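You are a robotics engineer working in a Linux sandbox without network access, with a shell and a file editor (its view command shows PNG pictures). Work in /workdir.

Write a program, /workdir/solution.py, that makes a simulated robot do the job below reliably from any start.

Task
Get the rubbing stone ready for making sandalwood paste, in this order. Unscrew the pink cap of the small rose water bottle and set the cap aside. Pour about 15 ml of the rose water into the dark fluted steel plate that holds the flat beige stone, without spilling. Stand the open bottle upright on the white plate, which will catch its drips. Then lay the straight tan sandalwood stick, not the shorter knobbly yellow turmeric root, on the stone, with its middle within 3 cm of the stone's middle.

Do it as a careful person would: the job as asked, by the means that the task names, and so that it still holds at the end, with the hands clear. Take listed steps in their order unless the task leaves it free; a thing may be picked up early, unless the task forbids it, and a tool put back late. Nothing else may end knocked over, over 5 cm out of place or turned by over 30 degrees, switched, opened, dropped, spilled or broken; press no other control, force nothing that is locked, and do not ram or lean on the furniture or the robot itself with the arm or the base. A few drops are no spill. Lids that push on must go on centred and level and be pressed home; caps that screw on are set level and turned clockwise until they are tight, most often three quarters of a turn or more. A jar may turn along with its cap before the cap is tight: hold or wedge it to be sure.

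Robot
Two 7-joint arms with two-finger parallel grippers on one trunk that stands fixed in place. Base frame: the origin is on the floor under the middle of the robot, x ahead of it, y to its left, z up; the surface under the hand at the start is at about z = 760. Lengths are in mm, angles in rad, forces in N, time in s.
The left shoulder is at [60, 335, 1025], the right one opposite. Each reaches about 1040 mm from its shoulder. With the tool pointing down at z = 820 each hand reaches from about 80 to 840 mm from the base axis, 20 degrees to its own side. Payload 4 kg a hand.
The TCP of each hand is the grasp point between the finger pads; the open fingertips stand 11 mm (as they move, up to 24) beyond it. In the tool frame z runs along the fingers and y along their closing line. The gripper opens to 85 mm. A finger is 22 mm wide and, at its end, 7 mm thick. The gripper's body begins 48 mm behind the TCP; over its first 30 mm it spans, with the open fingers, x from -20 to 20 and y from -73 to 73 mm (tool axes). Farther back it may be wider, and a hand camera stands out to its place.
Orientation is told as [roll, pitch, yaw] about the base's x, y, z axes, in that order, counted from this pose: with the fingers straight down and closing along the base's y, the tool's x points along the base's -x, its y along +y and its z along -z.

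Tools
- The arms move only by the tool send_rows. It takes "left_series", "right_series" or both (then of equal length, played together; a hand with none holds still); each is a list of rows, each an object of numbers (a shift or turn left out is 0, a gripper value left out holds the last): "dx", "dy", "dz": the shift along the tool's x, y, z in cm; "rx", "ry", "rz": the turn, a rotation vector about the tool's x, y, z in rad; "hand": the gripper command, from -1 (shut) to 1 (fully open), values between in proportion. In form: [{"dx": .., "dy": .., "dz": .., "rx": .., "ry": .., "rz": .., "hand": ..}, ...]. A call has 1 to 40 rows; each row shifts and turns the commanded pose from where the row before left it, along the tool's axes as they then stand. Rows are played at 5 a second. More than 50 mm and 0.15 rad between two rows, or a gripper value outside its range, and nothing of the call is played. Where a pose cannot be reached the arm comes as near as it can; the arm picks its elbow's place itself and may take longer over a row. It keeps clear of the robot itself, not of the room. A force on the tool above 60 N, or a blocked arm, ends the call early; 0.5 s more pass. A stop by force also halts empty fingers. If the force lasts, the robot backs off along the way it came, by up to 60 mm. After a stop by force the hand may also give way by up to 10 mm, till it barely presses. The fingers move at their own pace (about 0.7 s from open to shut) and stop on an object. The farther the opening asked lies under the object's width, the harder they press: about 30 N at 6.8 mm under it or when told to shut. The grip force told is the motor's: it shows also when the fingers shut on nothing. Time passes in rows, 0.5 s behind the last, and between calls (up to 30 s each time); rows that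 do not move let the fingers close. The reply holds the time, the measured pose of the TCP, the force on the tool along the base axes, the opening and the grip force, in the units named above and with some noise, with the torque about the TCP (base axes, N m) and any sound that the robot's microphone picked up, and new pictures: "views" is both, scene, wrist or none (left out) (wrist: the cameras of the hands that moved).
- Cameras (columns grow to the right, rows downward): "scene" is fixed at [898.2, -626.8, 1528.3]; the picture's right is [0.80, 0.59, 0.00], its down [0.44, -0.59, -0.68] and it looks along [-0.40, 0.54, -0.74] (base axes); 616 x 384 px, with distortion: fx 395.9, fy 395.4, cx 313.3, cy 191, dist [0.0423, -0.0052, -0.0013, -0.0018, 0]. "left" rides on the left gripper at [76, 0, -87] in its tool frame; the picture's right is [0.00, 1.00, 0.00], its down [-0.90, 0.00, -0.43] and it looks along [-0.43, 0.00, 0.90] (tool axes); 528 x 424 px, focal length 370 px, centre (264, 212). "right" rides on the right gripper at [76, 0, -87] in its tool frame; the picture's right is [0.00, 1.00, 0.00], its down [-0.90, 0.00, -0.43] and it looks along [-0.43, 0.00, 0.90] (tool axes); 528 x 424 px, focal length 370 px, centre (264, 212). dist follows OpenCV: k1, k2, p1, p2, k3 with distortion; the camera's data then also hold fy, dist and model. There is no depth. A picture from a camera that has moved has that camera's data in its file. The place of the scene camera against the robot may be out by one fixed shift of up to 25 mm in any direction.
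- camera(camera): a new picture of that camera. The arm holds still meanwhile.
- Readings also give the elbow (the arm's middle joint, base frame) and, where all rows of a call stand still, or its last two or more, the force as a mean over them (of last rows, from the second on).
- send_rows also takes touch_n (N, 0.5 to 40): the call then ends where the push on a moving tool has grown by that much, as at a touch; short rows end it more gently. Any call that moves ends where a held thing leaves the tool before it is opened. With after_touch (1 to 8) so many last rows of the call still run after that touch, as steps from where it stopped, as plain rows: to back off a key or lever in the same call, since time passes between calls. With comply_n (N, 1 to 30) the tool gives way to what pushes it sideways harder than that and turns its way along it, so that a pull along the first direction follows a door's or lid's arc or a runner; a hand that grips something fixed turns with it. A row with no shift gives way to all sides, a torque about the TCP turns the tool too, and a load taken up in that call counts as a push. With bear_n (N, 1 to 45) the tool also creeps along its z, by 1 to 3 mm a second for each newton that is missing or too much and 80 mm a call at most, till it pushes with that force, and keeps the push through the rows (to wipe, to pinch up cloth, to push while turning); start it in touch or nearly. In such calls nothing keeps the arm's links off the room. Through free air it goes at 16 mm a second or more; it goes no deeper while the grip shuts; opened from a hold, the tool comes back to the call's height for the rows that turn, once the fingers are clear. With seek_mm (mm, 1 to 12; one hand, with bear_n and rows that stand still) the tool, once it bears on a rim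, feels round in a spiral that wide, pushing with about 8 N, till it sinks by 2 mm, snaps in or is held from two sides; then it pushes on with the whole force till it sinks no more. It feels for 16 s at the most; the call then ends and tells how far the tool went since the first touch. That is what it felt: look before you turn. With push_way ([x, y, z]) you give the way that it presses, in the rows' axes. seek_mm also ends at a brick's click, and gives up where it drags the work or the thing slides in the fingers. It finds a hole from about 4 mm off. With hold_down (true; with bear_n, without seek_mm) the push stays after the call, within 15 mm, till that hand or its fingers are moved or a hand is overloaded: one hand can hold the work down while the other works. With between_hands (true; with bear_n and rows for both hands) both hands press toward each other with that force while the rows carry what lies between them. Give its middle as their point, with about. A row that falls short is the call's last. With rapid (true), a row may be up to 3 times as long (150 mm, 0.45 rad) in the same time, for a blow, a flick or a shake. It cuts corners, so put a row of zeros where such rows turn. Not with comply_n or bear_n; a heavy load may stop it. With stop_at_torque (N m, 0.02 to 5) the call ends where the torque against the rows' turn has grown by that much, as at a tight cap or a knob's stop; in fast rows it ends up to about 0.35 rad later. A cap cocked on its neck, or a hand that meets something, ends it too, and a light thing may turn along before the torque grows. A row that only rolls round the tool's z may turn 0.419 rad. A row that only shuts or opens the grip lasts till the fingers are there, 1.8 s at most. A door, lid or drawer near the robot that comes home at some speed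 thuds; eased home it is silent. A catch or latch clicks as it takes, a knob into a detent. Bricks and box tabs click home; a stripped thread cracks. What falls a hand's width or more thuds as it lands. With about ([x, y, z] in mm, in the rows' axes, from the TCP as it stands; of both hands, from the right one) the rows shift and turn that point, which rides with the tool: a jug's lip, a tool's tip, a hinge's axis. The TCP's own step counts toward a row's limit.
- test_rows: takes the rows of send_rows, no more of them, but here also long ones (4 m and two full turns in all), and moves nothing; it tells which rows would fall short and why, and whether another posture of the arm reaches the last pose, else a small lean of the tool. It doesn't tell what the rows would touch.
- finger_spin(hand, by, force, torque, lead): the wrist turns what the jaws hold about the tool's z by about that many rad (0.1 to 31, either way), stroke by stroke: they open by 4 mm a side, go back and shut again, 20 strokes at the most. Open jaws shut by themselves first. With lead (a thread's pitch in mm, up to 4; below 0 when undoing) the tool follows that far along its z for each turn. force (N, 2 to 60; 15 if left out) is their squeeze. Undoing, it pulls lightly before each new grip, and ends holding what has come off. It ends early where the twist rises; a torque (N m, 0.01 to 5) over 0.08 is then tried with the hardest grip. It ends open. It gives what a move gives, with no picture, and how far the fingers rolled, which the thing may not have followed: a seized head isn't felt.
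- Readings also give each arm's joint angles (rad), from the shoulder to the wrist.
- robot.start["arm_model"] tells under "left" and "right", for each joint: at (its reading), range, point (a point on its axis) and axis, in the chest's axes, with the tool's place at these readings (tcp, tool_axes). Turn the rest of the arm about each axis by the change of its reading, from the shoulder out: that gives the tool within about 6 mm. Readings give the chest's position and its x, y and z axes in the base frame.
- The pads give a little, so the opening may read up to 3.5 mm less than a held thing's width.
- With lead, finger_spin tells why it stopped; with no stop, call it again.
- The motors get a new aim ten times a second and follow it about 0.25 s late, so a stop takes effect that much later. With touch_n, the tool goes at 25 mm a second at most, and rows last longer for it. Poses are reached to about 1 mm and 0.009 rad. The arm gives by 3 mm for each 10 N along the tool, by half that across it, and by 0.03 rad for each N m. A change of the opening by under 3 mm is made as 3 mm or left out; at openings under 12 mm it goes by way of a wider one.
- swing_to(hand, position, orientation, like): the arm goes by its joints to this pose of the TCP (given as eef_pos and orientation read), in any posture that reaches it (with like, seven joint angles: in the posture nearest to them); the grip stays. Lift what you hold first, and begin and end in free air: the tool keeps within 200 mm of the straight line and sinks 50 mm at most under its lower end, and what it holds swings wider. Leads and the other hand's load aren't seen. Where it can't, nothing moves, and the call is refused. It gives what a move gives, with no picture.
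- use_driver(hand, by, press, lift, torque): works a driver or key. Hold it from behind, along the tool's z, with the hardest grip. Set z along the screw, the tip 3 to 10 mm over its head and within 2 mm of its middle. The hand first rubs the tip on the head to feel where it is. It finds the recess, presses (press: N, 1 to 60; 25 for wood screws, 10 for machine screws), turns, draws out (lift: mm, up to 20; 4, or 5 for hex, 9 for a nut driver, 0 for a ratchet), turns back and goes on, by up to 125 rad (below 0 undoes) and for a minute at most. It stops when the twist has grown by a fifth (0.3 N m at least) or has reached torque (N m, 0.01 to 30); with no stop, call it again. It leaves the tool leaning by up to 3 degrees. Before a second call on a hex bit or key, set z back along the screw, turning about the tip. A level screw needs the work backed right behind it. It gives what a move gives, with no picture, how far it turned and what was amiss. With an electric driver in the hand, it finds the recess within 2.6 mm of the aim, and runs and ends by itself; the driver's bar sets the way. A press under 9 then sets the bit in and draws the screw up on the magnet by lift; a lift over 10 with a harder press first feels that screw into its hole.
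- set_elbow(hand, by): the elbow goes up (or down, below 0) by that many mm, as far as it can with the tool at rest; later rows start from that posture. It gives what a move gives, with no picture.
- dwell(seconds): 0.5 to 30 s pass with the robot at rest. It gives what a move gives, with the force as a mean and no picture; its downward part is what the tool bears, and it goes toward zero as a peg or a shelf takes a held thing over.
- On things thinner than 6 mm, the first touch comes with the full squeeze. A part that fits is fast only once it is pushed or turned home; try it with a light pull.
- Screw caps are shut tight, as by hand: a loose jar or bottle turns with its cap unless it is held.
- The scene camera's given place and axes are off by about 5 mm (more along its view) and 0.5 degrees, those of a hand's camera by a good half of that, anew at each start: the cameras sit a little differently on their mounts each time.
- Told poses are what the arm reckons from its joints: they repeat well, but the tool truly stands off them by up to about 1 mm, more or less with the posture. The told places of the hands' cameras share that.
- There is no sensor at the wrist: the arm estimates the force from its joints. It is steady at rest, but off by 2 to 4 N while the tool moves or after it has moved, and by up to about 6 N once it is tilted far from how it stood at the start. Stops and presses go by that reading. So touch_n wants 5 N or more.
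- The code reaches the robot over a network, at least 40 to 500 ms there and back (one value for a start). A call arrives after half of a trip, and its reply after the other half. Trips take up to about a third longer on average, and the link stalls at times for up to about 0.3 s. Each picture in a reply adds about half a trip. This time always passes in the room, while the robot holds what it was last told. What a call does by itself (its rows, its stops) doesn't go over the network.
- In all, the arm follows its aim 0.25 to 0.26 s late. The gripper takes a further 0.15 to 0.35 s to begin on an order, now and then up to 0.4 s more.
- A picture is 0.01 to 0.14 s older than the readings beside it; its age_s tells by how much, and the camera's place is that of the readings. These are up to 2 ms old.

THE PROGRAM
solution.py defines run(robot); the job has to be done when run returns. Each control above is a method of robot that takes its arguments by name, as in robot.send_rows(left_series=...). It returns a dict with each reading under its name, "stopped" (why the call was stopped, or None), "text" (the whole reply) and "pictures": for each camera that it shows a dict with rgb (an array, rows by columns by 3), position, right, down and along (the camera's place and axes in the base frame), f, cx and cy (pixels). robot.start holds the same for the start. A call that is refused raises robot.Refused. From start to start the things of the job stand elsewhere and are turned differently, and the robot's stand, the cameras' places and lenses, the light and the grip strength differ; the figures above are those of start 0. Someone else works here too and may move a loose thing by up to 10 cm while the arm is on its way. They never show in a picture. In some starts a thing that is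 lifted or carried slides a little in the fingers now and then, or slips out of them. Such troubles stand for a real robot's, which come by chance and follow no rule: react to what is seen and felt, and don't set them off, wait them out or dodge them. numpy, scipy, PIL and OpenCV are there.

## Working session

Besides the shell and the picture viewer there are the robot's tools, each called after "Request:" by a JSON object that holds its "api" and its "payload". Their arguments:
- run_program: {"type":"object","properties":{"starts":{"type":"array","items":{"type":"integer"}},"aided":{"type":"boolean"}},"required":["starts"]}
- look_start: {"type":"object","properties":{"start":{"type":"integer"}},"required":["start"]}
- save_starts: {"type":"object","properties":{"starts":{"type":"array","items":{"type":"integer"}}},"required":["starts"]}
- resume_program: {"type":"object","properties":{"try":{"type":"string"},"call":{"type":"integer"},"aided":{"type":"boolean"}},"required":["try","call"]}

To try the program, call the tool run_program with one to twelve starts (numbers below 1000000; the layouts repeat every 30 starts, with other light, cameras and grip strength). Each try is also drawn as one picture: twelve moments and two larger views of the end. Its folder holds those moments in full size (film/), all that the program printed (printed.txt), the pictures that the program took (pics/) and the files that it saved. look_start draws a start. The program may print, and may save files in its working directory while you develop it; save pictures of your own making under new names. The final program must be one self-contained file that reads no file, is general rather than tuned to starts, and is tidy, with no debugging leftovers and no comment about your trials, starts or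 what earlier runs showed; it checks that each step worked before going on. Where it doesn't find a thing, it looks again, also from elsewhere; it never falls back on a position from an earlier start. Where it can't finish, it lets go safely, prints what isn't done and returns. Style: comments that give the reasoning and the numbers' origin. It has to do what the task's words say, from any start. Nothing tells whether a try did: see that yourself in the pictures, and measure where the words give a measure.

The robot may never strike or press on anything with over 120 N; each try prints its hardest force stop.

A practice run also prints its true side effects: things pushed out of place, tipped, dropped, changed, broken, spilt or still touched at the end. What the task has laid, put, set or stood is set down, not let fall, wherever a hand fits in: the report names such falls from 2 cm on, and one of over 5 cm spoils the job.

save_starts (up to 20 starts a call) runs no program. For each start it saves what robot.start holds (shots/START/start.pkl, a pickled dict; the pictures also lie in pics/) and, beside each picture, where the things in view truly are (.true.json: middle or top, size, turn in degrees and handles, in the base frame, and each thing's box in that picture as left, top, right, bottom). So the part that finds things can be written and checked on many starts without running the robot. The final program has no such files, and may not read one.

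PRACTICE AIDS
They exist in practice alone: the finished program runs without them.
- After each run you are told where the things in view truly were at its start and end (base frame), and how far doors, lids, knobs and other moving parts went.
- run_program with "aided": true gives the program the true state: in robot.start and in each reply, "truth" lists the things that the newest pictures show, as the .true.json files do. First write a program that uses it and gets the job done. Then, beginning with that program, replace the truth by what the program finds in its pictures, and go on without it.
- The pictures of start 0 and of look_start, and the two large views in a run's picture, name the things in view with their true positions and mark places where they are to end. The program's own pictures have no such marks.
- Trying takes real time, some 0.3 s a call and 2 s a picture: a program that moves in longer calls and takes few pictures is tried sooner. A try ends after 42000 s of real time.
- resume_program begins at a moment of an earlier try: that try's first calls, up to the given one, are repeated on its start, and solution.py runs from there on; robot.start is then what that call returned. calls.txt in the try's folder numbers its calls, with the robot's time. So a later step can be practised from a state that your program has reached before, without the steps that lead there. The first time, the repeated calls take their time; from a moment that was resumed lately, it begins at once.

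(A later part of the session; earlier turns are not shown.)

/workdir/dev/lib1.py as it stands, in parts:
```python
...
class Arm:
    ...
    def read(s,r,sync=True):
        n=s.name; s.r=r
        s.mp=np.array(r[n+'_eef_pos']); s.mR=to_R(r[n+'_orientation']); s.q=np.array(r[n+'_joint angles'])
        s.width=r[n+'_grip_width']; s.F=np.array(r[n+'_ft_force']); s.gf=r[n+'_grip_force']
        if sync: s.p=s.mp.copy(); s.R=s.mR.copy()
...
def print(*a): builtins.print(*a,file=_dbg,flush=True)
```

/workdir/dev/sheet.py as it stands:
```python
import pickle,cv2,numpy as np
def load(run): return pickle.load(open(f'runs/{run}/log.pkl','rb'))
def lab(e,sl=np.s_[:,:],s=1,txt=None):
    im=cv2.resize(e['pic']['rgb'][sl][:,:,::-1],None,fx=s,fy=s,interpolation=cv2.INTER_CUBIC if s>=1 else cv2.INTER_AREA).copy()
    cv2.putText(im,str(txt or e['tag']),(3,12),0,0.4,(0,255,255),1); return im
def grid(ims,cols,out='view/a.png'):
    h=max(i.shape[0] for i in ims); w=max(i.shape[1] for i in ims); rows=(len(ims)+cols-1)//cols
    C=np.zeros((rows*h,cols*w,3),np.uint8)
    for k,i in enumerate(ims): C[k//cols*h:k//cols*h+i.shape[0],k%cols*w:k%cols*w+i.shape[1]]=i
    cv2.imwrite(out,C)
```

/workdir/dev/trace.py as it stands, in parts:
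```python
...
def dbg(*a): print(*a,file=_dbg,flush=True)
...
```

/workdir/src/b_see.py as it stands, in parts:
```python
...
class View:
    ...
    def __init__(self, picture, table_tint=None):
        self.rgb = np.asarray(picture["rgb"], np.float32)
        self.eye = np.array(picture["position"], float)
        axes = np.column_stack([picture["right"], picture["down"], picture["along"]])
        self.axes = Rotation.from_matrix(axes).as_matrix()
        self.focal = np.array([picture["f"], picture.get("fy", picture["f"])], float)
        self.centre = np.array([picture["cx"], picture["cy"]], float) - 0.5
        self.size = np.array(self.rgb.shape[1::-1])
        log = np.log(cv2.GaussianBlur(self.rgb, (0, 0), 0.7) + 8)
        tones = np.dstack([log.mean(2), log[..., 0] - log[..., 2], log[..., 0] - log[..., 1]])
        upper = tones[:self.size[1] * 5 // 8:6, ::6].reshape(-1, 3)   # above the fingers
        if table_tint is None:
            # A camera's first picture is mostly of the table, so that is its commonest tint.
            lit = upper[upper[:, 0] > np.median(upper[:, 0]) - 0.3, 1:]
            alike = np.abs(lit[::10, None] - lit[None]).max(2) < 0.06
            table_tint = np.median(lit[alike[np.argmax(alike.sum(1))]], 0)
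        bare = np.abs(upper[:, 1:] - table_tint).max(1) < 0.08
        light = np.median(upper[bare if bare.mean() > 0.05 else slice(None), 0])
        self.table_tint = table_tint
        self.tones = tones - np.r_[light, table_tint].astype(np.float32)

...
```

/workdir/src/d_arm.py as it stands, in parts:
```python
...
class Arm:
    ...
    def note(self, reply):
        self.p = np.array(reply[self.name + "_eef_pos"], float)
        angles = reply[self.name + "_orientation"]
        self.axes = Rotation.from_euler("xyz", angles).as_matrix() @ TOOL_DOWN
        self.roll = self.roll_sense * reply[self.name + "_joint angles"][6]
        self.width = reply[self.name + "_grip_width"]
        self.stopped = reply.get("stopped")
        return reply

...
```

View /workdir/view/a.png

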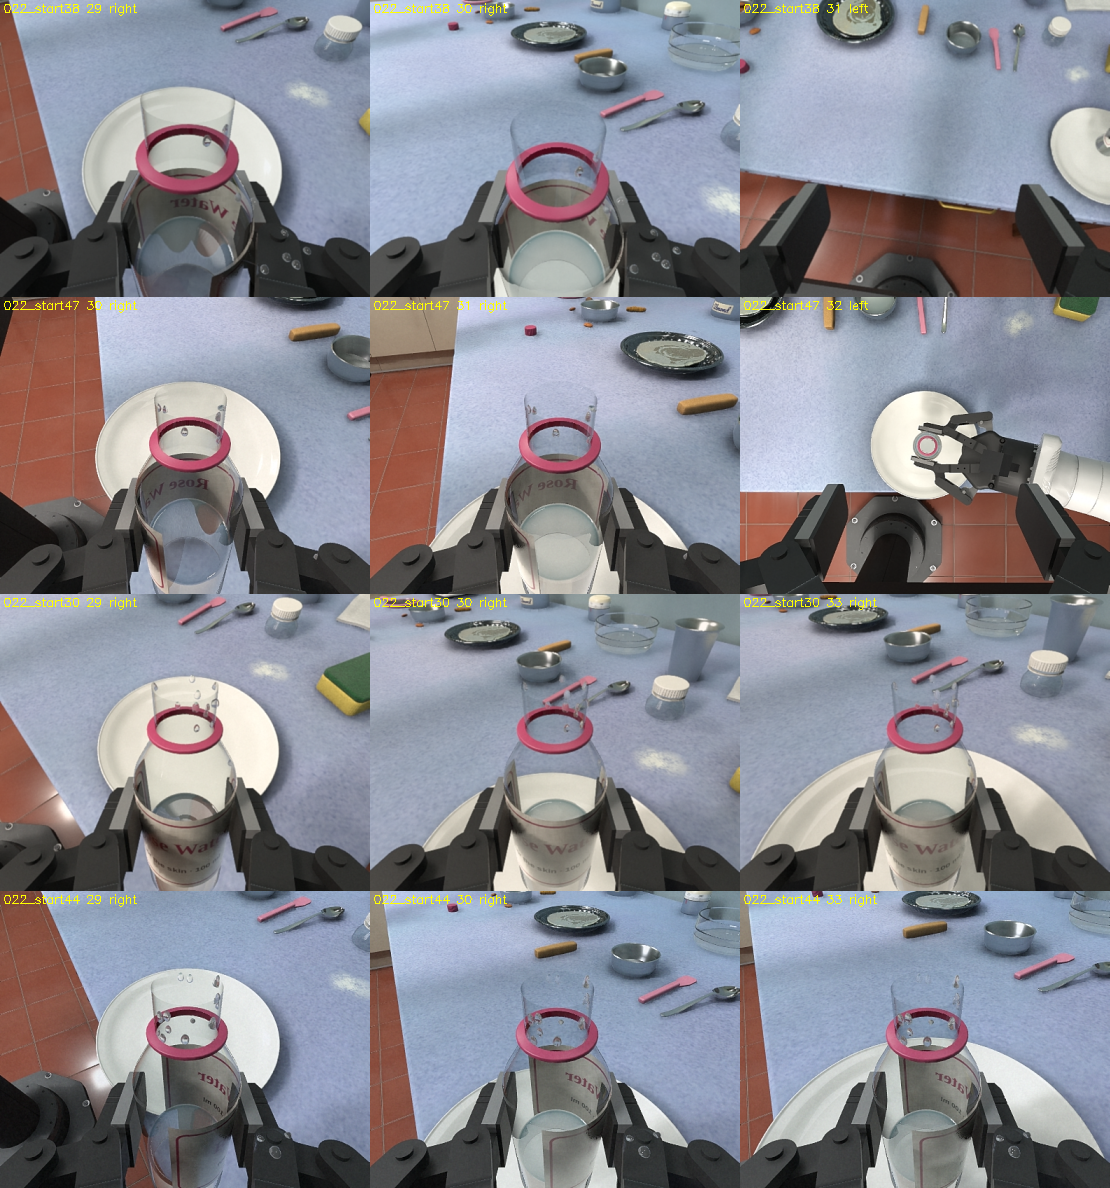

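```bash
cd /workdir && echo touch; grep -h 'put_down NO\|put_down ok' runs/02[012]*/dbg.txt | sed 's/.*e \[\([^]]*\)\].*/\1/' | awk '{printf "%s ",$3}'; echo; for r in 39 38 37; do echo $r; grep 'fit_ring\|read_level\|r pour/dose/play' runs/022_start$r/dbg.txt | head -44 | sed 's/ *fit_ring -> //; s/ *read_level -> \(....\).*/L=\1/; s/.*pour.dose.play_holding ok.*/POUR/' | uniq | tr '\n' ' '; echo; done
```

```text
touch
4.6 5.3 4.6 4.5 5.6 5.7 4.9 4.5 5.2 3.9 4.6 5.1 4.3 4.7 4.1 4.9 4.2 4.7 
39
[-2.6 -1.7 80.4 40.1] [-2.5 -1.7 80.5 40.1] [-2.5 -1.7 80.6 40.2] L=58.3 [-2.5 -1.7 80.6 40.2] [-2.5 -1.7 80.5 40.2] L=58.1 [-2.5 -1.6 80.3 40.2] POUR [-2.5 -1.7 80.1 39.7] POUR [-2.5 -1.6 80.4 40.3] [-2.5 -1.7 80.5 40.1] [-2.4 -1.7 80.5 40.2] L=47.7 [-2.4 -1.7 80.5 40.2] L=47.4 [-2.4 -1.6 80.3 40.2] POUR [-2.4 -1.7 80.2 39.6] POUR [-2.4 -1.6 80.4 40.2] [-2.4 -1.7 80.4 40. ] [-2.4 -1.7 80.5 40.2] L=44.0 [-2.4 -1.7 80.5 40.2] [-2.4 -1.7 80.5 40.1] L=43.7 [-2.4 -1.7 80.5 40.1] [-2.4 -1.6 80.9 40.2] [-2.4 -1.7 80.6 40.2] [-2.4 -1.6 80.9 40.2] [-2.4 -1.7 80.6 40.2] [-2.4 -1.6 80.9 40.2] [-2.3 -1.7 80.6 40.2] [-2.4 -1.6 80.9 40.2] [-2.3 -1.7 80.6 40.2] [-2.3 -1.6 80.9 40.2] [-2.3 -1.7 80.6 40.2] 
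38
[ 0.6  0.9 66.8 39.2] [ 0.6  0.9 66.7 39.2] [ 0.6  1.  66.8 39.4] L=60.7 [ 0.6  1.  66.8 39.3] [ 0.6  1.  66.8 39.2] L=60.3 [ 0.6  1.  66.5 39.1] POUR [ 0.5  1.  66.6 38.9] POUR [ 0.6  1.  66.5 39.1] [ 0.6  1.4 66.1 39.2] [ 0.6  1.5 66.1 39.3] L=47.4 [ 0.6  1.5 66.2 39.3] [ 0.6  1.5 66.1 39.2] L=47.2 [ 0.6  1.5 66.2 39.2] [ 0.6  1.5 66.2 39.3] [ 0.6  1.5 66.3 39.3] [ 0.6  7.1 65.8 41. ] [ 0.6  9.2 65.  42.7] [ 0.6  9.1 65.1 42.7] [ 0.6  9.2 65.  42.8] [ 0.6 10.7 63.5 44.9] [ 0.6 10.7 63.5 44.7] [ 0.6 10.7 63.5 44.8] 
37
[-2.6 -6.1 94.6 39.8] [-2.6 -6.1 94.7 39.8] [-2.6 -6.1 94.7 39.9] [-3.4 -5.8 87.9 37. ] [-2.6 -6.  94.6 40.3] L=None [-2.7 -6.  94.7 40.3] [-2.7 -6.  94.6 40.2] L=46.6 [-2.7 -6.1 94.2 39.5] [-2.7 -6.  94.7 40.2] L=47.0 [-2.7 -5.9 94.4 40.3] POUR [-2.6 -6.  94.  39.8] POUR [-2.7 -5.9 94.4 40.2] [-2.7 -6.1 94.2 39.7] [-2.7 -6.  94.7 40.3] L=34.8 [-2.7 -6.  94.7 40.2] [-2.7 -6.  94.6 40.2] L=34.5 [-2.7 -6.  94.5 40.2] [-2.7 -6.2 95.  39.3] [-2.6 -6.1 94.5 39.8] [-2.6 -6.1 94.4 39.7] [-2.6 -6.2 94.4 39.2] 
```

```bash
cd /workdir && python3 - <<'E'
import pickle,numpy as np,glob
from scipy.spatial.transform import Rotation as R
np.set_printoptions(precision=2,suppress=True)
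for s in range(0,20,2):
    S=pickle.load(open(f'shots/{s}/start.pkl','rb'))
    out=[]
    for h in ('left','right'):
        A=R.from_euler('xyz',S[h+'_orientation']).as_matrix()@np.diag([-1,1,-1.]); P=S['pictures'][h]
        out+=[A.T@(np.array(P['position'])-S[h+'_eef_pos']),A.T@np.array(P['along']),round(P['f']),P['rgb'].shape[:2]]
    print(s,*out)
for r in sorted(glob.glob('runs/02[12]*')):
    L=pickle.load(open(r+'/log.pkl','rb')); print(r,[(round(e['pic']['f']),e['pic']['cx'],e['pic']['cy']) for e in L[:2]],end=' ')
    t=open(r+'/dbg.txt').read(); i=t.index('fit_ring'); print(t[i:i+40].split('\n')[0])
E
sed -n 8,50p runs/022_start38/dbg.txt | cut -c1-170
```

```text
0 [ 75.6   -0.35 -87.1 ] [-0.43  0.    0.9 ] 370 (424, 528) [ 75.6   0.7 -86.2] [-0.43  0.    0.9 ] 370 (424, 528)
2 [ 77.07  -0.46 -86.35] [-0.43 -0.    0.9 ] 370 (424, 528) [ 75.73  -1.   -85.55] [-0.43 -0.    0.9 ] 370 (424, 528)
4 [ 77.1   -0.79 -86.6 ] [-0.43  0.    0.9 ] 370 (424, 528) [ 76.   -1.  -85.6] [-0.43  0.    0.9 ] 370 (424, 528)
6 [ 77.5   0.2 -86.9] [-0.43 -0.    0.9 ] 370 (424, 528) [ 76.4  -0.9 -85.7] [-0.43  0.    0.9 ] 370 (424, 528)
8 [ 77.   -0.1 -86.7] [-0.43  0.    0.9 ] 370 (424, 528) [ 76.3  -1.  -86. ] [-0.43  0.    0.9 ] 370 (424, 528)
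10 [ 75.53   1.1  -86.65] [-0.43 -0.    0.9 ] 370 (424, 528) [ 77.5   1.  -85.6] [-0.43 -0.    0.9 ] 370 (424, 528)
12 [ 75.5    0.07 -86.7 ] [-0.43 -0.    0.9 ] 370 (424, 528) [ 76.23   0.72 -85.85] [-0.43  0.    0.9 ] 370 (424, 528)
14 [ 76.   -0.5 -86.8] [-0.43  0.    0.9 ] 370 (424, 528) [ 75.63   0.5  -86.05] [-0.43 -0.    0.9 ] 370 (424, 528)
16 [ 75.6  -0.3 -86.5] [-0.43  0.    0.9 ] 370 (424, 528) [ 75.73   0.65 -85.95] [-0.43 -0.    0.9 ] 370 (424, 528)
18 [ 75.7   0.4 -86.7] [-0.43  0.    0.9 ] 370 (424, 528) [ 76.5    1.17 -85.8 ] [-0.43  0.    0.9 ] 370 (424, 528)
runs/021_start10 [(370, 264.0, 212.0), (370, 264.0, 212.0)] fit_ring -> [ 4.2 -4.2 82.9 39.6]
runs/021_start13 [(370, 264.0, 212.0), (370, 264.0, 212.0)] fit_ring -> [ 2.  -3.1 84.8 39.8]
runs/021_start15 [(370, 264.0, 212.0), (370, 264.0, 212.0)] fit_ring -> [-2.5 -1.9 76.2 39.5]
runs/021_start32 [(370, 264.0, 212.0), (370, 264.0, 212.0)] fit_ring -> [-0.5 -5.6 90.1 39.3]
runs/021_start33 [(370, 264.0, 212.0), (370, 264.0, 212.0)] fit_ring -> [ 1.7 -3.7 81.7 39.9]
runs/021_start34 [(370, 264.0, 212.0), (370, 264.0, 212.0)] fit_ring -> [ 2.8 -3.8 89.6 39.6]
runs/021_start35 [(370, 264.0, 212.0), (370, 264.0, 212.0)] fit_ring -> [-0.6 -3.3 86.4 39.4]
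runs/021_start36 [(370, 264.0, 212.0), (370, 264.0, 212.0)] fit_ring -> [ 0.9 -5.4 92.1 39.4]
runs/022_start30 [(370, 264.0, 212.0), (370, 264.0, 212.0)] fit_ring -> [ 0.1 -5.1 88.7 39.4]
runs/022_start31 [(370, 264.0, 212.0), (370, 264.0, 212.0)] fit_ring -> [-1.2 -3.7 88.3 39.5]
runs/022_start37 [(370, 264.0, 212.0), (370, 264.0, 212.0)] fit_ring -> [-2.6 -6.1 94.6 39.8]
runs/022_start38 [(370, 264.0, 212.0), (370, 264.0, 212.0)] fit_ring -> [ 0.6  0.9 66.8 39.2]
runs/022_start39 [(370, 264.0, 212.0), (370, 264.0, 212.0)] fit_ring -> [-2.6 -1.7 80.4 40.1]
runs/022_start42 [(370, 264.0, 212.0), (370, 264.0, 212.0)] fit_ring -> [ 1.6 -3.5 87.5 39.7]
runs/022_start44 [(370, 264.0, 212.0), (370, 264.0, 212.0)] fit_ring -> [ 0.5 -4.1 84.5 40.4]
runs/022_start46 [(370, 264.0, 212.0), (370, 264.0, 212.0)] fit_ring -> [ 3.2 -4.  85.8 39.3]
runs/022_start47 [(370, 264.0, 212.0), (370, 264.0, 212.0)] fit_ring -> [ 1.7 -3.7 85.2 39.8]
  30.5 l unscrew_cap/survey ok [ 708.3  129.1 1138.3] e [-0.5 -0.9 -0.5] w 85.1 F [-0.5, 0.6, -2.3] q [ 0.1  0.7 -0.7  0.8  0.7  1.4 -0.6] 
       pic 1 left unscrew_cap/survey
          find_steel_plate -> [734.1 198.3 782. ]
  34.0 l swing [ 599.5  520.2 1059.9] q [-0.7  0.6 -0.7  1.1  0.4  1.4 -0.3] 
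  37.9 l unscrew_cap/survey/find_bottle ok [ 470.    69.4 1139.3] e [ 1.2 -0.6  0.5] w 85.1 F [-0.3, -0.4, -1.6] q [ 0.   0.3 -0.9  1.5  0.6  1.3 -1. ] 
       pic 2 left unscrew_cap/survey/find_bottle
          find_pink -> [501.3 108.8 760. ]
  41.6 l swing [ 599.5  520.4 1059.9] q [-0.7  0.6 -0.7  1.1  0.4  1.4 -0.3] 
  43.6 l unscrew_cap/survey/free_spot ok [ 518.8  399.4 1048.7] e [ 0.  -0.6 -0.1] w 85.1 F [-1.4, 0.8, -1.8] q [-1.1  0.2 -1.1  1.8  0.2  0.8 -0. ] 
       pic 3 left unscrew_cap/survey/free_spot
  46.7 l swing [ 599.3  520.3 1060.1] q [-0.7  0.6 -0.7  1.1  0.4  1.4 -0.3] 
  50.1 r unscrew_cap/grasp_bottle/close_in ok [455.5 -34.3 989.3] e [ 0.2 -0.4  0.3] w 85.1 F [-1.2, -1.1, -0.6] q [ 0.   0.4 -0.1  2.3  1.4 -1.  -0.5] 
       pic 4 right unscrew_cap/grasp_bottle/close_in
          find_pink -> [498.3 112.5 760. ]
  52.1 r unscrew_cap/grasp_bottle/close_in ok [472.1  26.1 915.8] e [ 0.7 -0.5 -0.2] w 85.1 F [-0.8, -2.0, -1.0] q [ 0.1  0.8 -0.1  2.2  1.1 -1.2 -0. ] 
       pic 5 right unscrew_cap/grasp_bottle/close_in
          find_pink -> [498.  112.7 760. ]
  57.0 r unscrew_cap/grasp_bottle/close_in ok [481.1  60.8 839.7] e [-0.4  0.6  0.7] w 85.1 F [-1.8, -1.8, -1.0] q [ 0.2  1.1 -0.1  2.1  1.  -1.3  0.1] 
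       pic 6 right unscrew_cap/grasp_bottle/close_in
          find_pink -> [500.3 119.5 760. ]
  60.9 r unscrew_cap/grasp_bottle/close_in ok [499.8 116.8 823.3] e [ 0.4  0.1 -0.7] w 85.1 F [-1.9, -2.4, 0.5] q [ 0.3  1.1 -0.2  2.   0.9 -1.2  0.1] 
       pic 7 right unscrew_cap/grasp_bottle/close_in
          find_pink -> [498.7 114.2 760. ]
  63.7 r unscrew_cap/grasp_bottle ok [499.9 116.7 823.7] e [ 0.1 -0.1  0.4] w 41.2 F [-1.9, -1.4, -0.3] q [ 0.3  1.1 -0.2  2.   0.9 -1.2  0.1] 
  67.1 l unscrew_cap/locate_cap ok [ 497.7  114.1 1049.8] e [-1.  -0.1 -0.2] w 55.3 F [0.3, -0.8, 0.0] q [-0.   0.6 -0.9  1.3  0.5  1.5 -0.4] 
  68.3 l unscrew_cap/locate_cap ok [ 497.7  114.5 1049.9] e [0.  0.4 0.1] w 55.3 F [-0.1, -0.7, 0.1] q [-0.1  0.6 -0.9  1.3  0.5  1.5 -0.4] 
  72.1 l unscrew_cap/locate_cap ok [499.1 114.7 985.4] e [0.4 0.5 0.4] w 55.3 F [-0.5, 1.1, -0.5] q [-0.2  0.8 -1.3  1.4  0.8  1.5  0.9] 
       pic 8 left unscrew_cap/locate_cap
          find_pink -> [497.1 101.4 760. ]
  76.3 l unscrew_cap/locate_cap ok [498.6 114.4 985.8] e [-0.5 -0.3  0.4] w 55.3 F [-0.1, 0.1, -0.3] q [-0.1  0.6 -0.9  1.4  0.5  1.3 -0.4] 
  80.1 l unscrew_cap/locate_cap ok [498.8 114.3 984.3] e [ 0.1  0.1 -0.7] w 55.3 F [-0.4, 0.7, -0.3] q [ 0.1  0.5 -0.5  1.4  0.3  1.3 -1.8] 
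       pic 9 left unscrew_cap/locate_cap
          find_pink -> [499.1 110.8 760. ]
  84.3 l unscrew_cap/locate_cap ok [498.4 105.9 949.1] e [ 0.3 -0.2 -0.9] w 44.5 F [-0.6, -0.5, 0.2] q [-0.   0.7 -0.9  1.5  0.5  1.3 -0.5] 
  87.5 l unscrew_cap NO [499.4 105.9 902.1] e [ 1.3 -0.2  7.1] w 44.5 F [-0.5, 0.1, 0.6] q [-0.   0.7 -0.8  1.6  0.6  1.1 -0.5] ["stopped in row 7 (left hand): the force 
  89.6 l unscrew_cap ok [499.3 105.  902.6] e [-0.1 -0.9  0.5] w 26.5 F [-1.7, -2.1, 1.2] q [-0.   0.7 -0.8  1.6  0.6  1.1 -0.5] 
       spin ['fingers rolled: -6.632', 'strokes: 3', 'stopped: it has come off its thread and is still held']
 120.2 l unscrew_cap/twist_off ok [496.3 104.4 961.9] e [-0.1 -0.5  0.6] w 26.5 F [0.3, -0.4, 0.2] q [ 1.1  0.7  1.1  1.5 -0.6  1.3 -3. ] 
 121.2 r unscrew_cap ok [499.9 115.6 824.3] e [ 0.  -1.1  0.6] w 41.2 F [-0.6, -2.1, -1.7] q [ 0.3  1.1 -0.2  2.   0.9 -1.2  0.1] 
       pic 10 right unscrew_cap
          fit_ring -> [ 0.6  0.9 66.8 39.2]
 126.4 l set_cap_aside ok [541.4 400.4 821.6] e [-0.6  0.4 -0.4] w 26.5 F [-1.6, 0.9, 0.5] q [ 0.1  0.7  0.4  1.7 -0.4  0.8 -0.5] 
 128.2 l set_cap_aside ok [540.6 400.9 800.7] e [-0.8  0.5  0.7] w 26.5 F [-0.9, -0.1, 0.8] q [ 0.1  0.7  0.4  1.7 -0.4  0.8 -0.5] 
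```

```bash
cd /workdir && grep -c 'l unscrew_cap NO' runs/02[012]*/dbg.txt | grep -v ':0'; grep -B1 '87.9 37' runs/022_start37/dbg.txt; python3 - <<'E'
import sys,re; sys.path.insert(0,'dev')
from sheet import *
L=load('022_start37')
t=open('runs/022_start37/dbg.txt').read().split('\n'); k=[i for i,l in enumerate(t) if '87.9 37' in l][0]; i=int(t[k-1].split()[1])
M=load('022_start38')
grid([lab(L[i],np.s_[100:424,120:410],s=1.6),lab(L[i+1],np.s_[100:424,120:410],s=1.6)],2)
E
ls runs/022_start38/film
```

```text
runs/022_start38/dbg.txt:1
       pic 14 right pour/measure_level/check_ring
          fit_ring -> [-3.4 -5.8 87.9 37. ]
00_0s.png
01_27s.png
02_47s.png
03_64s.png
04_88s.png
05_133s.png
06_162s.png
07_195s.png
08_236s.png
09_286s.png
10_343s.png
11_394s.png
```

View /workdir/view/a.png

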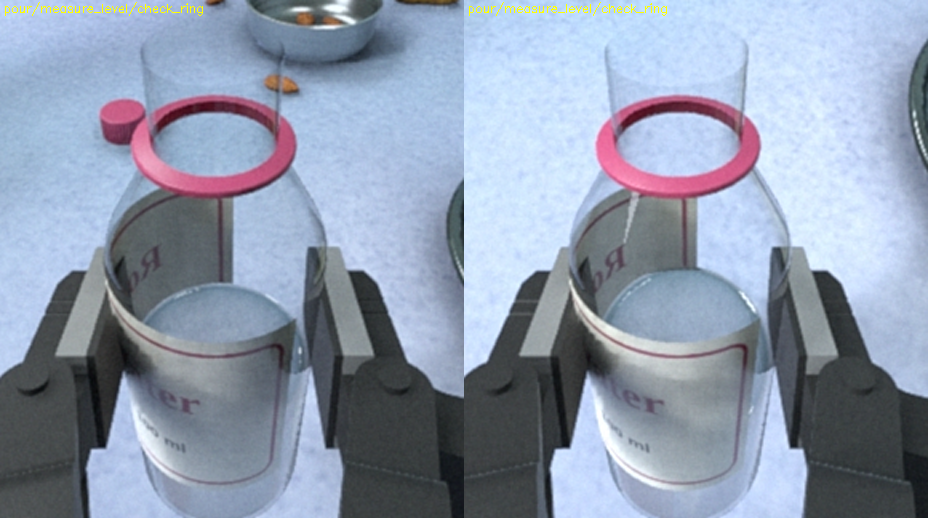

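```bash
cd /workdir; wc -l src/*.py; cat src/a_head.py src/b_see.py
```

```text
   86 src/a_head.py
  233 src/b_see.py
  103 src/c_level.py
  145 src/d_arm.py
  616 src/e_job.py
 1183 total
"""Get the rubbing stone ready for making sandalwood paste.

The right hand holds the rose water bottle from the side while the left unscrews the cap
and sets it aside. The right hand pours in doses, reading the level in the bottle after
each, and stands the bottle on the white plate. The left lays the stick on the stone.
All places come from the hand cameras. Units: mm, rad, N, ml; base frame unless said.
"""
import cv2
import numpy as np
from scipy import ndimage
from scipy.optimize import least_squares
from scipy.spatial.transform import Rotation

rad = np.radians
UP = np.array([0.0, 0.0, 1.0])

# The robot, from its description and its arm model.
TABLE = 760.0
SHOULDER = {"left": np.array([60.0, 335.0, 1025.0]), "right": np.array([60.0, -335.0, 1025.0])}
TOOL_DOWN = np.diag([-1.0, 1.0, -1.0])   # the tool's axes at orientation [0, 0, 0]
CAMERA = np.array([76.0, 0.0, -87.0])    # hand camera in the tool frame
CAMERA_TILT = np.arcsin(0.43)            # it looks this far from the tool's z toward the fingers
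WRIST = 309.5                            # the wrist's centre lies this far behind the TCP
WRIST_REACH = 715.0                      # 735 with the elbow straight, less a margin
FINGERTIP = 22.0                         # nearly shut fingers end this far beyond the TCP

# Measured sizes of the things. Heights are over the thing's own foot.
BOTTLE_R, BOTTLE_H = 21.0, 123.0
WATER_R = 20.0                           # inside the bottle's straight part
RING_R, RING_H = 13.0, 106.5             # the pink ring that stays on the neck
CAP_R, CAP_H, CAP_TOP = 13.5, 16.0, 126.0
STEEL_R, STEEL_H, STONE_H = 90.5, 22.0, 15.0
WHITE_R, WHITE_H, WHITE_FLOOR = 99.5, 20.0, 7.0
STICK_L, STICK_H = 85.0, 17.0


class Trouble(Exception):
    """The job cannot go on."""


# ---------------------------------------------------------------- geometry

def unit(v):
    v = np.asarray(v, float)
    return v / np.linalg.norm(v, axis=-1, keepdims=True)


def turn(axis, angle):
    return Rotation.from_rotvec(unit(axis) * angle).as_matrix()


def heading(azimuth):
    return np.array([np.cos(azimuth), np.sin(azimuth), 0.0])


def azimuth_of(v):
    return np.arctan2(v[1], v[0])


def at(place, z):
    return np.array([place[0], place[1], z], float)


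def apart(a, b):
    """Distance seen from above."""
    return float(np.hypot(a[0] - b[0], a[1] - b[1]))


def aim(azimuth, dip):
    """Tool axes: fingers toward azimuth and dip below level, jaws level, camera on top."""
    z = heading(azimuth) * np.cos(dip) - UP * np.sin(dip)
    x = heading(azimuth) * np.sin(dip) + UP * np.cos(dip)
    return np.column_stack([x, np.cross(z, x), z])


def camera_pose(eye, azimuth, dip):
    """The tool pose that puts the hand's camera at eye, looking that way."""
    axes = aim(azimuth, dip - CAMERA_TILT)
    return np.asarray(eye, float) - axes @ CAMERA, axes


def circle(centre, radius, n=36):
    t = np.linspace(0, 2 * np.pi, n, endpoint=False)
    return centre + radius * np.column_stack([np.cos(t), np.sin(t), np.zeros(n)])


# ---------------------------------------------------------------- pictures

def sample(image, uv):
    """The image's values at the pixels uv (any shape by 2), interpolated."""
    where = [uv[..., 1], uv[..., 0]]
    if image.ndim == 2:
        return ndimage.map_coordinates(image, where, order=1, mode="nearest")
    return np.stack([sample(image[..., k], uv) for k in range(image.shape[2])], -1)


class View:
    """One picture with its camera.

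    Colours are told as three log ratios against the bare table top, which takes out the
    exposure and the colour cast: light (mean), warm (red over blue), red (red over green).
    """

    def __init__(self, picture, table_tint=None):
        self.rgb = np.asarray(picture["rgb"], np.float32)
        self.eye = np.array(picture["position"], float)
        axes = np.column_stack([picture["right"], picture["down"], picture["along"]])
        self.axes = Rotation.from_matrix(axes).as_matrix()
        self.focal = np.array([picture["f"], picture.get("fy", picture["f"])], float)
        self.centre = np.array([picture["cx"], picture["cy"]], float) - 0.5
        self.size = np.array(self.rgb.shape[1::-1])
        log = np.log(cv2.GaussianBlur(self.rgb, (0, 0), 0.7) + 8)
        tones = np.dstack([log.mean(2), log[..., 0] - log[..., 2], log[..., 0] - log[..., 1]])
        upper = tones[:self.size[1] * 5 // 8:6, ::6].reshape(-1, 3)   # above the fingers
        if table_tint is None:
            # A camera's first picture is mostly of the table, so that is its commonest tint.
            lit = upper[upper[:, 0] > np.median(upper[:, 0]) - 0.3, 1:]
            alike = np.abs(lit[::10, None] - lit[None]).max(2) < 0.06
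            table_tint = np.median(lit[alike[np.argmax(alike.sum(1))]], 0)
        bare = np.abs(upper[:, 1:] - table_tint).max(1) < 0.08
        light = np.median(upper[bare if bare.mean() > 0.05 else slice(None), 0])
        self.table_tint = table_tint
        self.tones = tones - np.r_[light, table_tint].astype(np.float32)

    def pixel(self, local):
        return local[..., :2] / np.maximum(local[..., 2:], 1e-3) * self.focal + self.centre

    def project(self, points):
        return self.pixel((points - self.eye) @ self.axes)

    def shows(self, uv, border=1):
        return np.all((uv >= border) & (uv <= self.size - 1 - border), -1)

    def on_plane(self, uv, z):
        ray = self.axes @ np.r_[(uv - self.centre) / self.focal, 1.0]
        return self.eye + ray * (z - self.eye[2]) / min(ray[2], -0.05)

    def plan(self, z, middle, half, step):
        """The level plane z seen from above: its points, their tones, and which are in view."""
        span = np.arange(-half, half + step / 2, step)
        x, y = np.meshgrid(middle[0] + span, middle[1] + span, indexing="ij")
        points = np.dstack([x, y, np.full_like(x, z)])
        uv = self.project(points)
        return points, sample(self.tones, uv), self.shows(uv)

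    def middle(self, z):
        return self.on_plane(self.centre, z)


def blobs(mask, least):
    labels, count = ndimage.label(mask)
    areas = np.bincount(labels.ravel())
    return [labels == k for k in range(1, count + 1) if areas[k] >= least]


def is_bare(tones):
    """Table top, in light or in shadow."""
    return (np.abs(tones[..., 1:]).max(-1) < 0.11) & (np.abs(tones[..., 0] + 0.15) < 0.42)


def find_rim(points, inside, outside, radius, least_arc):
    """The middles of circles of that radius on which 'inside' borders on 'outside'.

    Each border point votes for the middle one radius inward, so a partly hidden plate is
    found too, while the straight edges of a cloth or a finger scatter their votes.
    """
    step = points[1, 0, 0] - points[0, 0, 0]
    inside = ndimage.binary_opening(inside, iterations=2)
    soft = ndimage.gaussian_filter(inside.astype(np.float32), 5 / step)
    cells = np.argwhere(inside & ~ndimage.binary_erosion(inside))
    inward = np.stack(np.gradient(soft), -1)[cells[:, 0], cells[:, 1]]
    inward /= np.linalg.norm(inward, axis=1, keepdims=True) + 1e-9
    beyond = ndimage.map_coordinates(outside, (cells - inward * 7 / step).T, order=0)
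    cells, inward = cells[beyond], inward[beyond]
    border = points[cells[:, 0], cells[:, 1], :2] - inward * step / 2
    votes = border + radius * inward
    found = []
    for _ in range(3):
        if len(votes) < 30:
            break
        some = votes[::len(votes) // 300 + 1]
        support = (np.linalg.norm(some[:, None] - votes[None], axis=2) < 10).sum(1)
        middle = some[np.argmax(support)]
        for reach in (25, 18):
            own = np.linalg.norm(votes - middle, axis=1) < reach
            fit = least_squares(lambda c: np.linalg.norm(border[own] - c, axis=1) - radius,
                                middle, loss="cauchy", f_scale=2.0)
            middle = fit.x
        on_rim = border[own][np.abs(fit.fun) < 4] - middle
        arc = 10 * len(np.unique(np.degrees(np.arctan2(on_rim[:, 1], on_rim[:, 0])) // 10))
        if arc >= least_arc:
            found.append(at(middle, points[0, 0, 2]))
        votes, border = votes[~own], border[~own]
    return found


def share(view, points, test):
    """The part of those points in view whose tones pass the test."""
    uv = view.project(points)
    uv = uv[view.shows(uv)]
    return float(np.mean(test(sample(view.tones, uv)))) if len(uv) else 0.0


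def is_white(tones):
    """White china: about 0.23 warmer than the bluish table, and no darker."""
    return (np.abs(tones[..., 1] - 0.25) < 0.13) & (tones[..., 2] < 0.17) & (tones[..., 0] > -0.25)


def is_stone(tones):
    """Beige with olive smears: 0.2 to 0.7 warmer than the table, but hardly redder."""
    return (tones[..., 1] > 0.16) & (tones[..., 2] < 0.22) & (tones[..., 0] > -0.95)


def find_white_plate(view, near=None, least_arc=170):
    z = TABLE + WHITE_H
    area = (view.middle(z), 440, 2.0) if near is None else (near, 230, 1.5)
    points, tones, seen = view.plan(z, *area)
    for middle in find_rim(points, is_white(tones) & seen, is_bare(tones) & seen, WHITE_R, least_arc):
        if share(view, circle(middle, 0.85 * WHITE_R), is_white) > 0.25:
            return middle
    return None


def find_steel_plate(view, near=None):
    """The dark plate (about 1.0 darker than the table) that has the stone in it."""
    z = TABLE + STEEL_H
    area = (view.middle(z), 440, 2.0) if near is None else (near, 230, 1.5)
    points, tones, seen = view.plan(z, *area)
    # Closing bridges the glints on the flutes.
    dark = ndimage.binary_closing((tones[..., 0] < -0.6) & seen, iterations=3)
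    for middle in find_rim(points, dark, ~dark & seen, STEEL_R, 170):
        if share(view, circle(at(middle, TABLE + STONE_H), 35), is_stone) > 0.5:
            return middle
    return None


def find_stone(view, plate):
    """The middle of the stone's top, if nearly all of it (about 110 by 120 mm) is in view."""
    points, tones, seen = view.plan(TABLE + STONE_H, plate, STEEL_R, 1.0)
    within = np.linalg.norm(points[..., :2] - plate[:2], axis=2) < STEEL_R - 8
    mask = ndimage.binary_opening((is_stone(tones) | is_tan(tones)) & seen & within, iterations=3)
    for blob in blobs(mask, 6000):
        return points[ndimage.binary_fill_holes(blob)].mean(0)
    return None


def is_tan(tones):
    """Sandalwood: 0.85 warmer and 0.3 redder than the table. Pink things are as red as warm."""
    warm, red = tones[..., 1], tones[..., 2]
    return (warm > 0.52) & (red > 0.2) & (red < 0.6 * warm)


def find_stick(view, floor, near=None):
    """The stick's middle and azimuth. The turmeric root (54 mm) and the nuts are too short."""
    z = floor + 0.6 * STICK_H
    area = (view.middle(z), 440, 1.5) if near is None else (near, 180, 0.75)
    points, tones, seen = view.plan(z, *area)
    step = area[2]
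    best = None
    for blob in blobs(ndimage.binary_opening(is_tan(tones) & seen, iterations=2), 900 / step ** 2):
        if not seen[ndimage.binary_dilation(blob, iterations=2)].all():
            continue
        flat = points[blob][:, :2]
        middle = flat.mean(0)
        along = np.linalg.eigh(np.cov(flat.T))[1][:, 1]
        length = np.ptp((flat - middle) @ along) + step
        width = len(flat) * step ** 2 / length
        misfit = abs(length - STICK_L - 3)   # its height adds a little when seen aslant
        if misfit < 16 and 12 < width < 34 and (best is None or misfit < best[0]):
            best = misfit, at(middle, floor), azimuth_of(along * np.sign(along[0] + 1e-6))
    return best and best[1:]


def is_pink(tones):
    """The cap and its ring: 0.7 redder than the table, where paler pinks stay near 0.45."""
    return (tones[..., 2] > 0.42) & (tones[..., 2] > 0.8 * tones[..., 1])


def find_pink(view, bottom, top, near=None, within=170, least=0.72):
    """Where an upright pink cylinder as wide as the cap stands between those heights.

    Its outline is laid over each pink blob. Only the right thing at the right height
    matches in shape and size, which rules out the spatula and the mirror.
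    """
    def centroid(outline):
        m = cv2.moments(outline)
        return np.array([m["m10"], m["m01"]]) / m["m00"]

    best = None
    mask = is_pink(view.tones)
    # Blobs are taken singly and with close neighbours, since drops break up the ring.
    for blob in [b & mask for gap in (2, 7) for b in blobs(ndimage.binary_dilation(mask, iterations=gap), 90)]:
        pixels = np.argwhere(blob)[:, ::-1]
        hull = cv2.convexHull(pixels.astype(np.float32))
        area = cv2.contourArea(hull)
        if area < 60 or not view.shows(pixels, 3).all() or np.percentile(view.tones[blob, 2], 85) < 0.57:
            continue
        if top - bottom > 10 and len(pixels) < 0.7 * area:   # a ring, where the cap is wanted
            continue
        target = uv = centroid(hull)
        for _ in range(3):
            place = view.on_plane(uv, (bottom + top) / 2)
            ends = np.vstack([circle(at(place, h), CAP_R) for h in (bottom, top)])
            outline = cv2.convexHull(view.project(ends).astype(np.float32))
            uv = uv + target - centroid(outline)
        common = cv2.intersectConvexConvex(hull, outline)[0]
        match = common / (area + cv2.contourArea(outline) - common)
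        if near is not None and apart(place, near) > within:
            continue
        if match > least and (best is None or match > best[0]):
            best = match, at(place, TABLE)


def find_cap(view, near=None):
    """The loose cap on the table. Lying on its side it matches the outline by about 0.65."""
    return find_pink(view, TABLE, TABLE + CAP_H, near, 40, 0.5)
```

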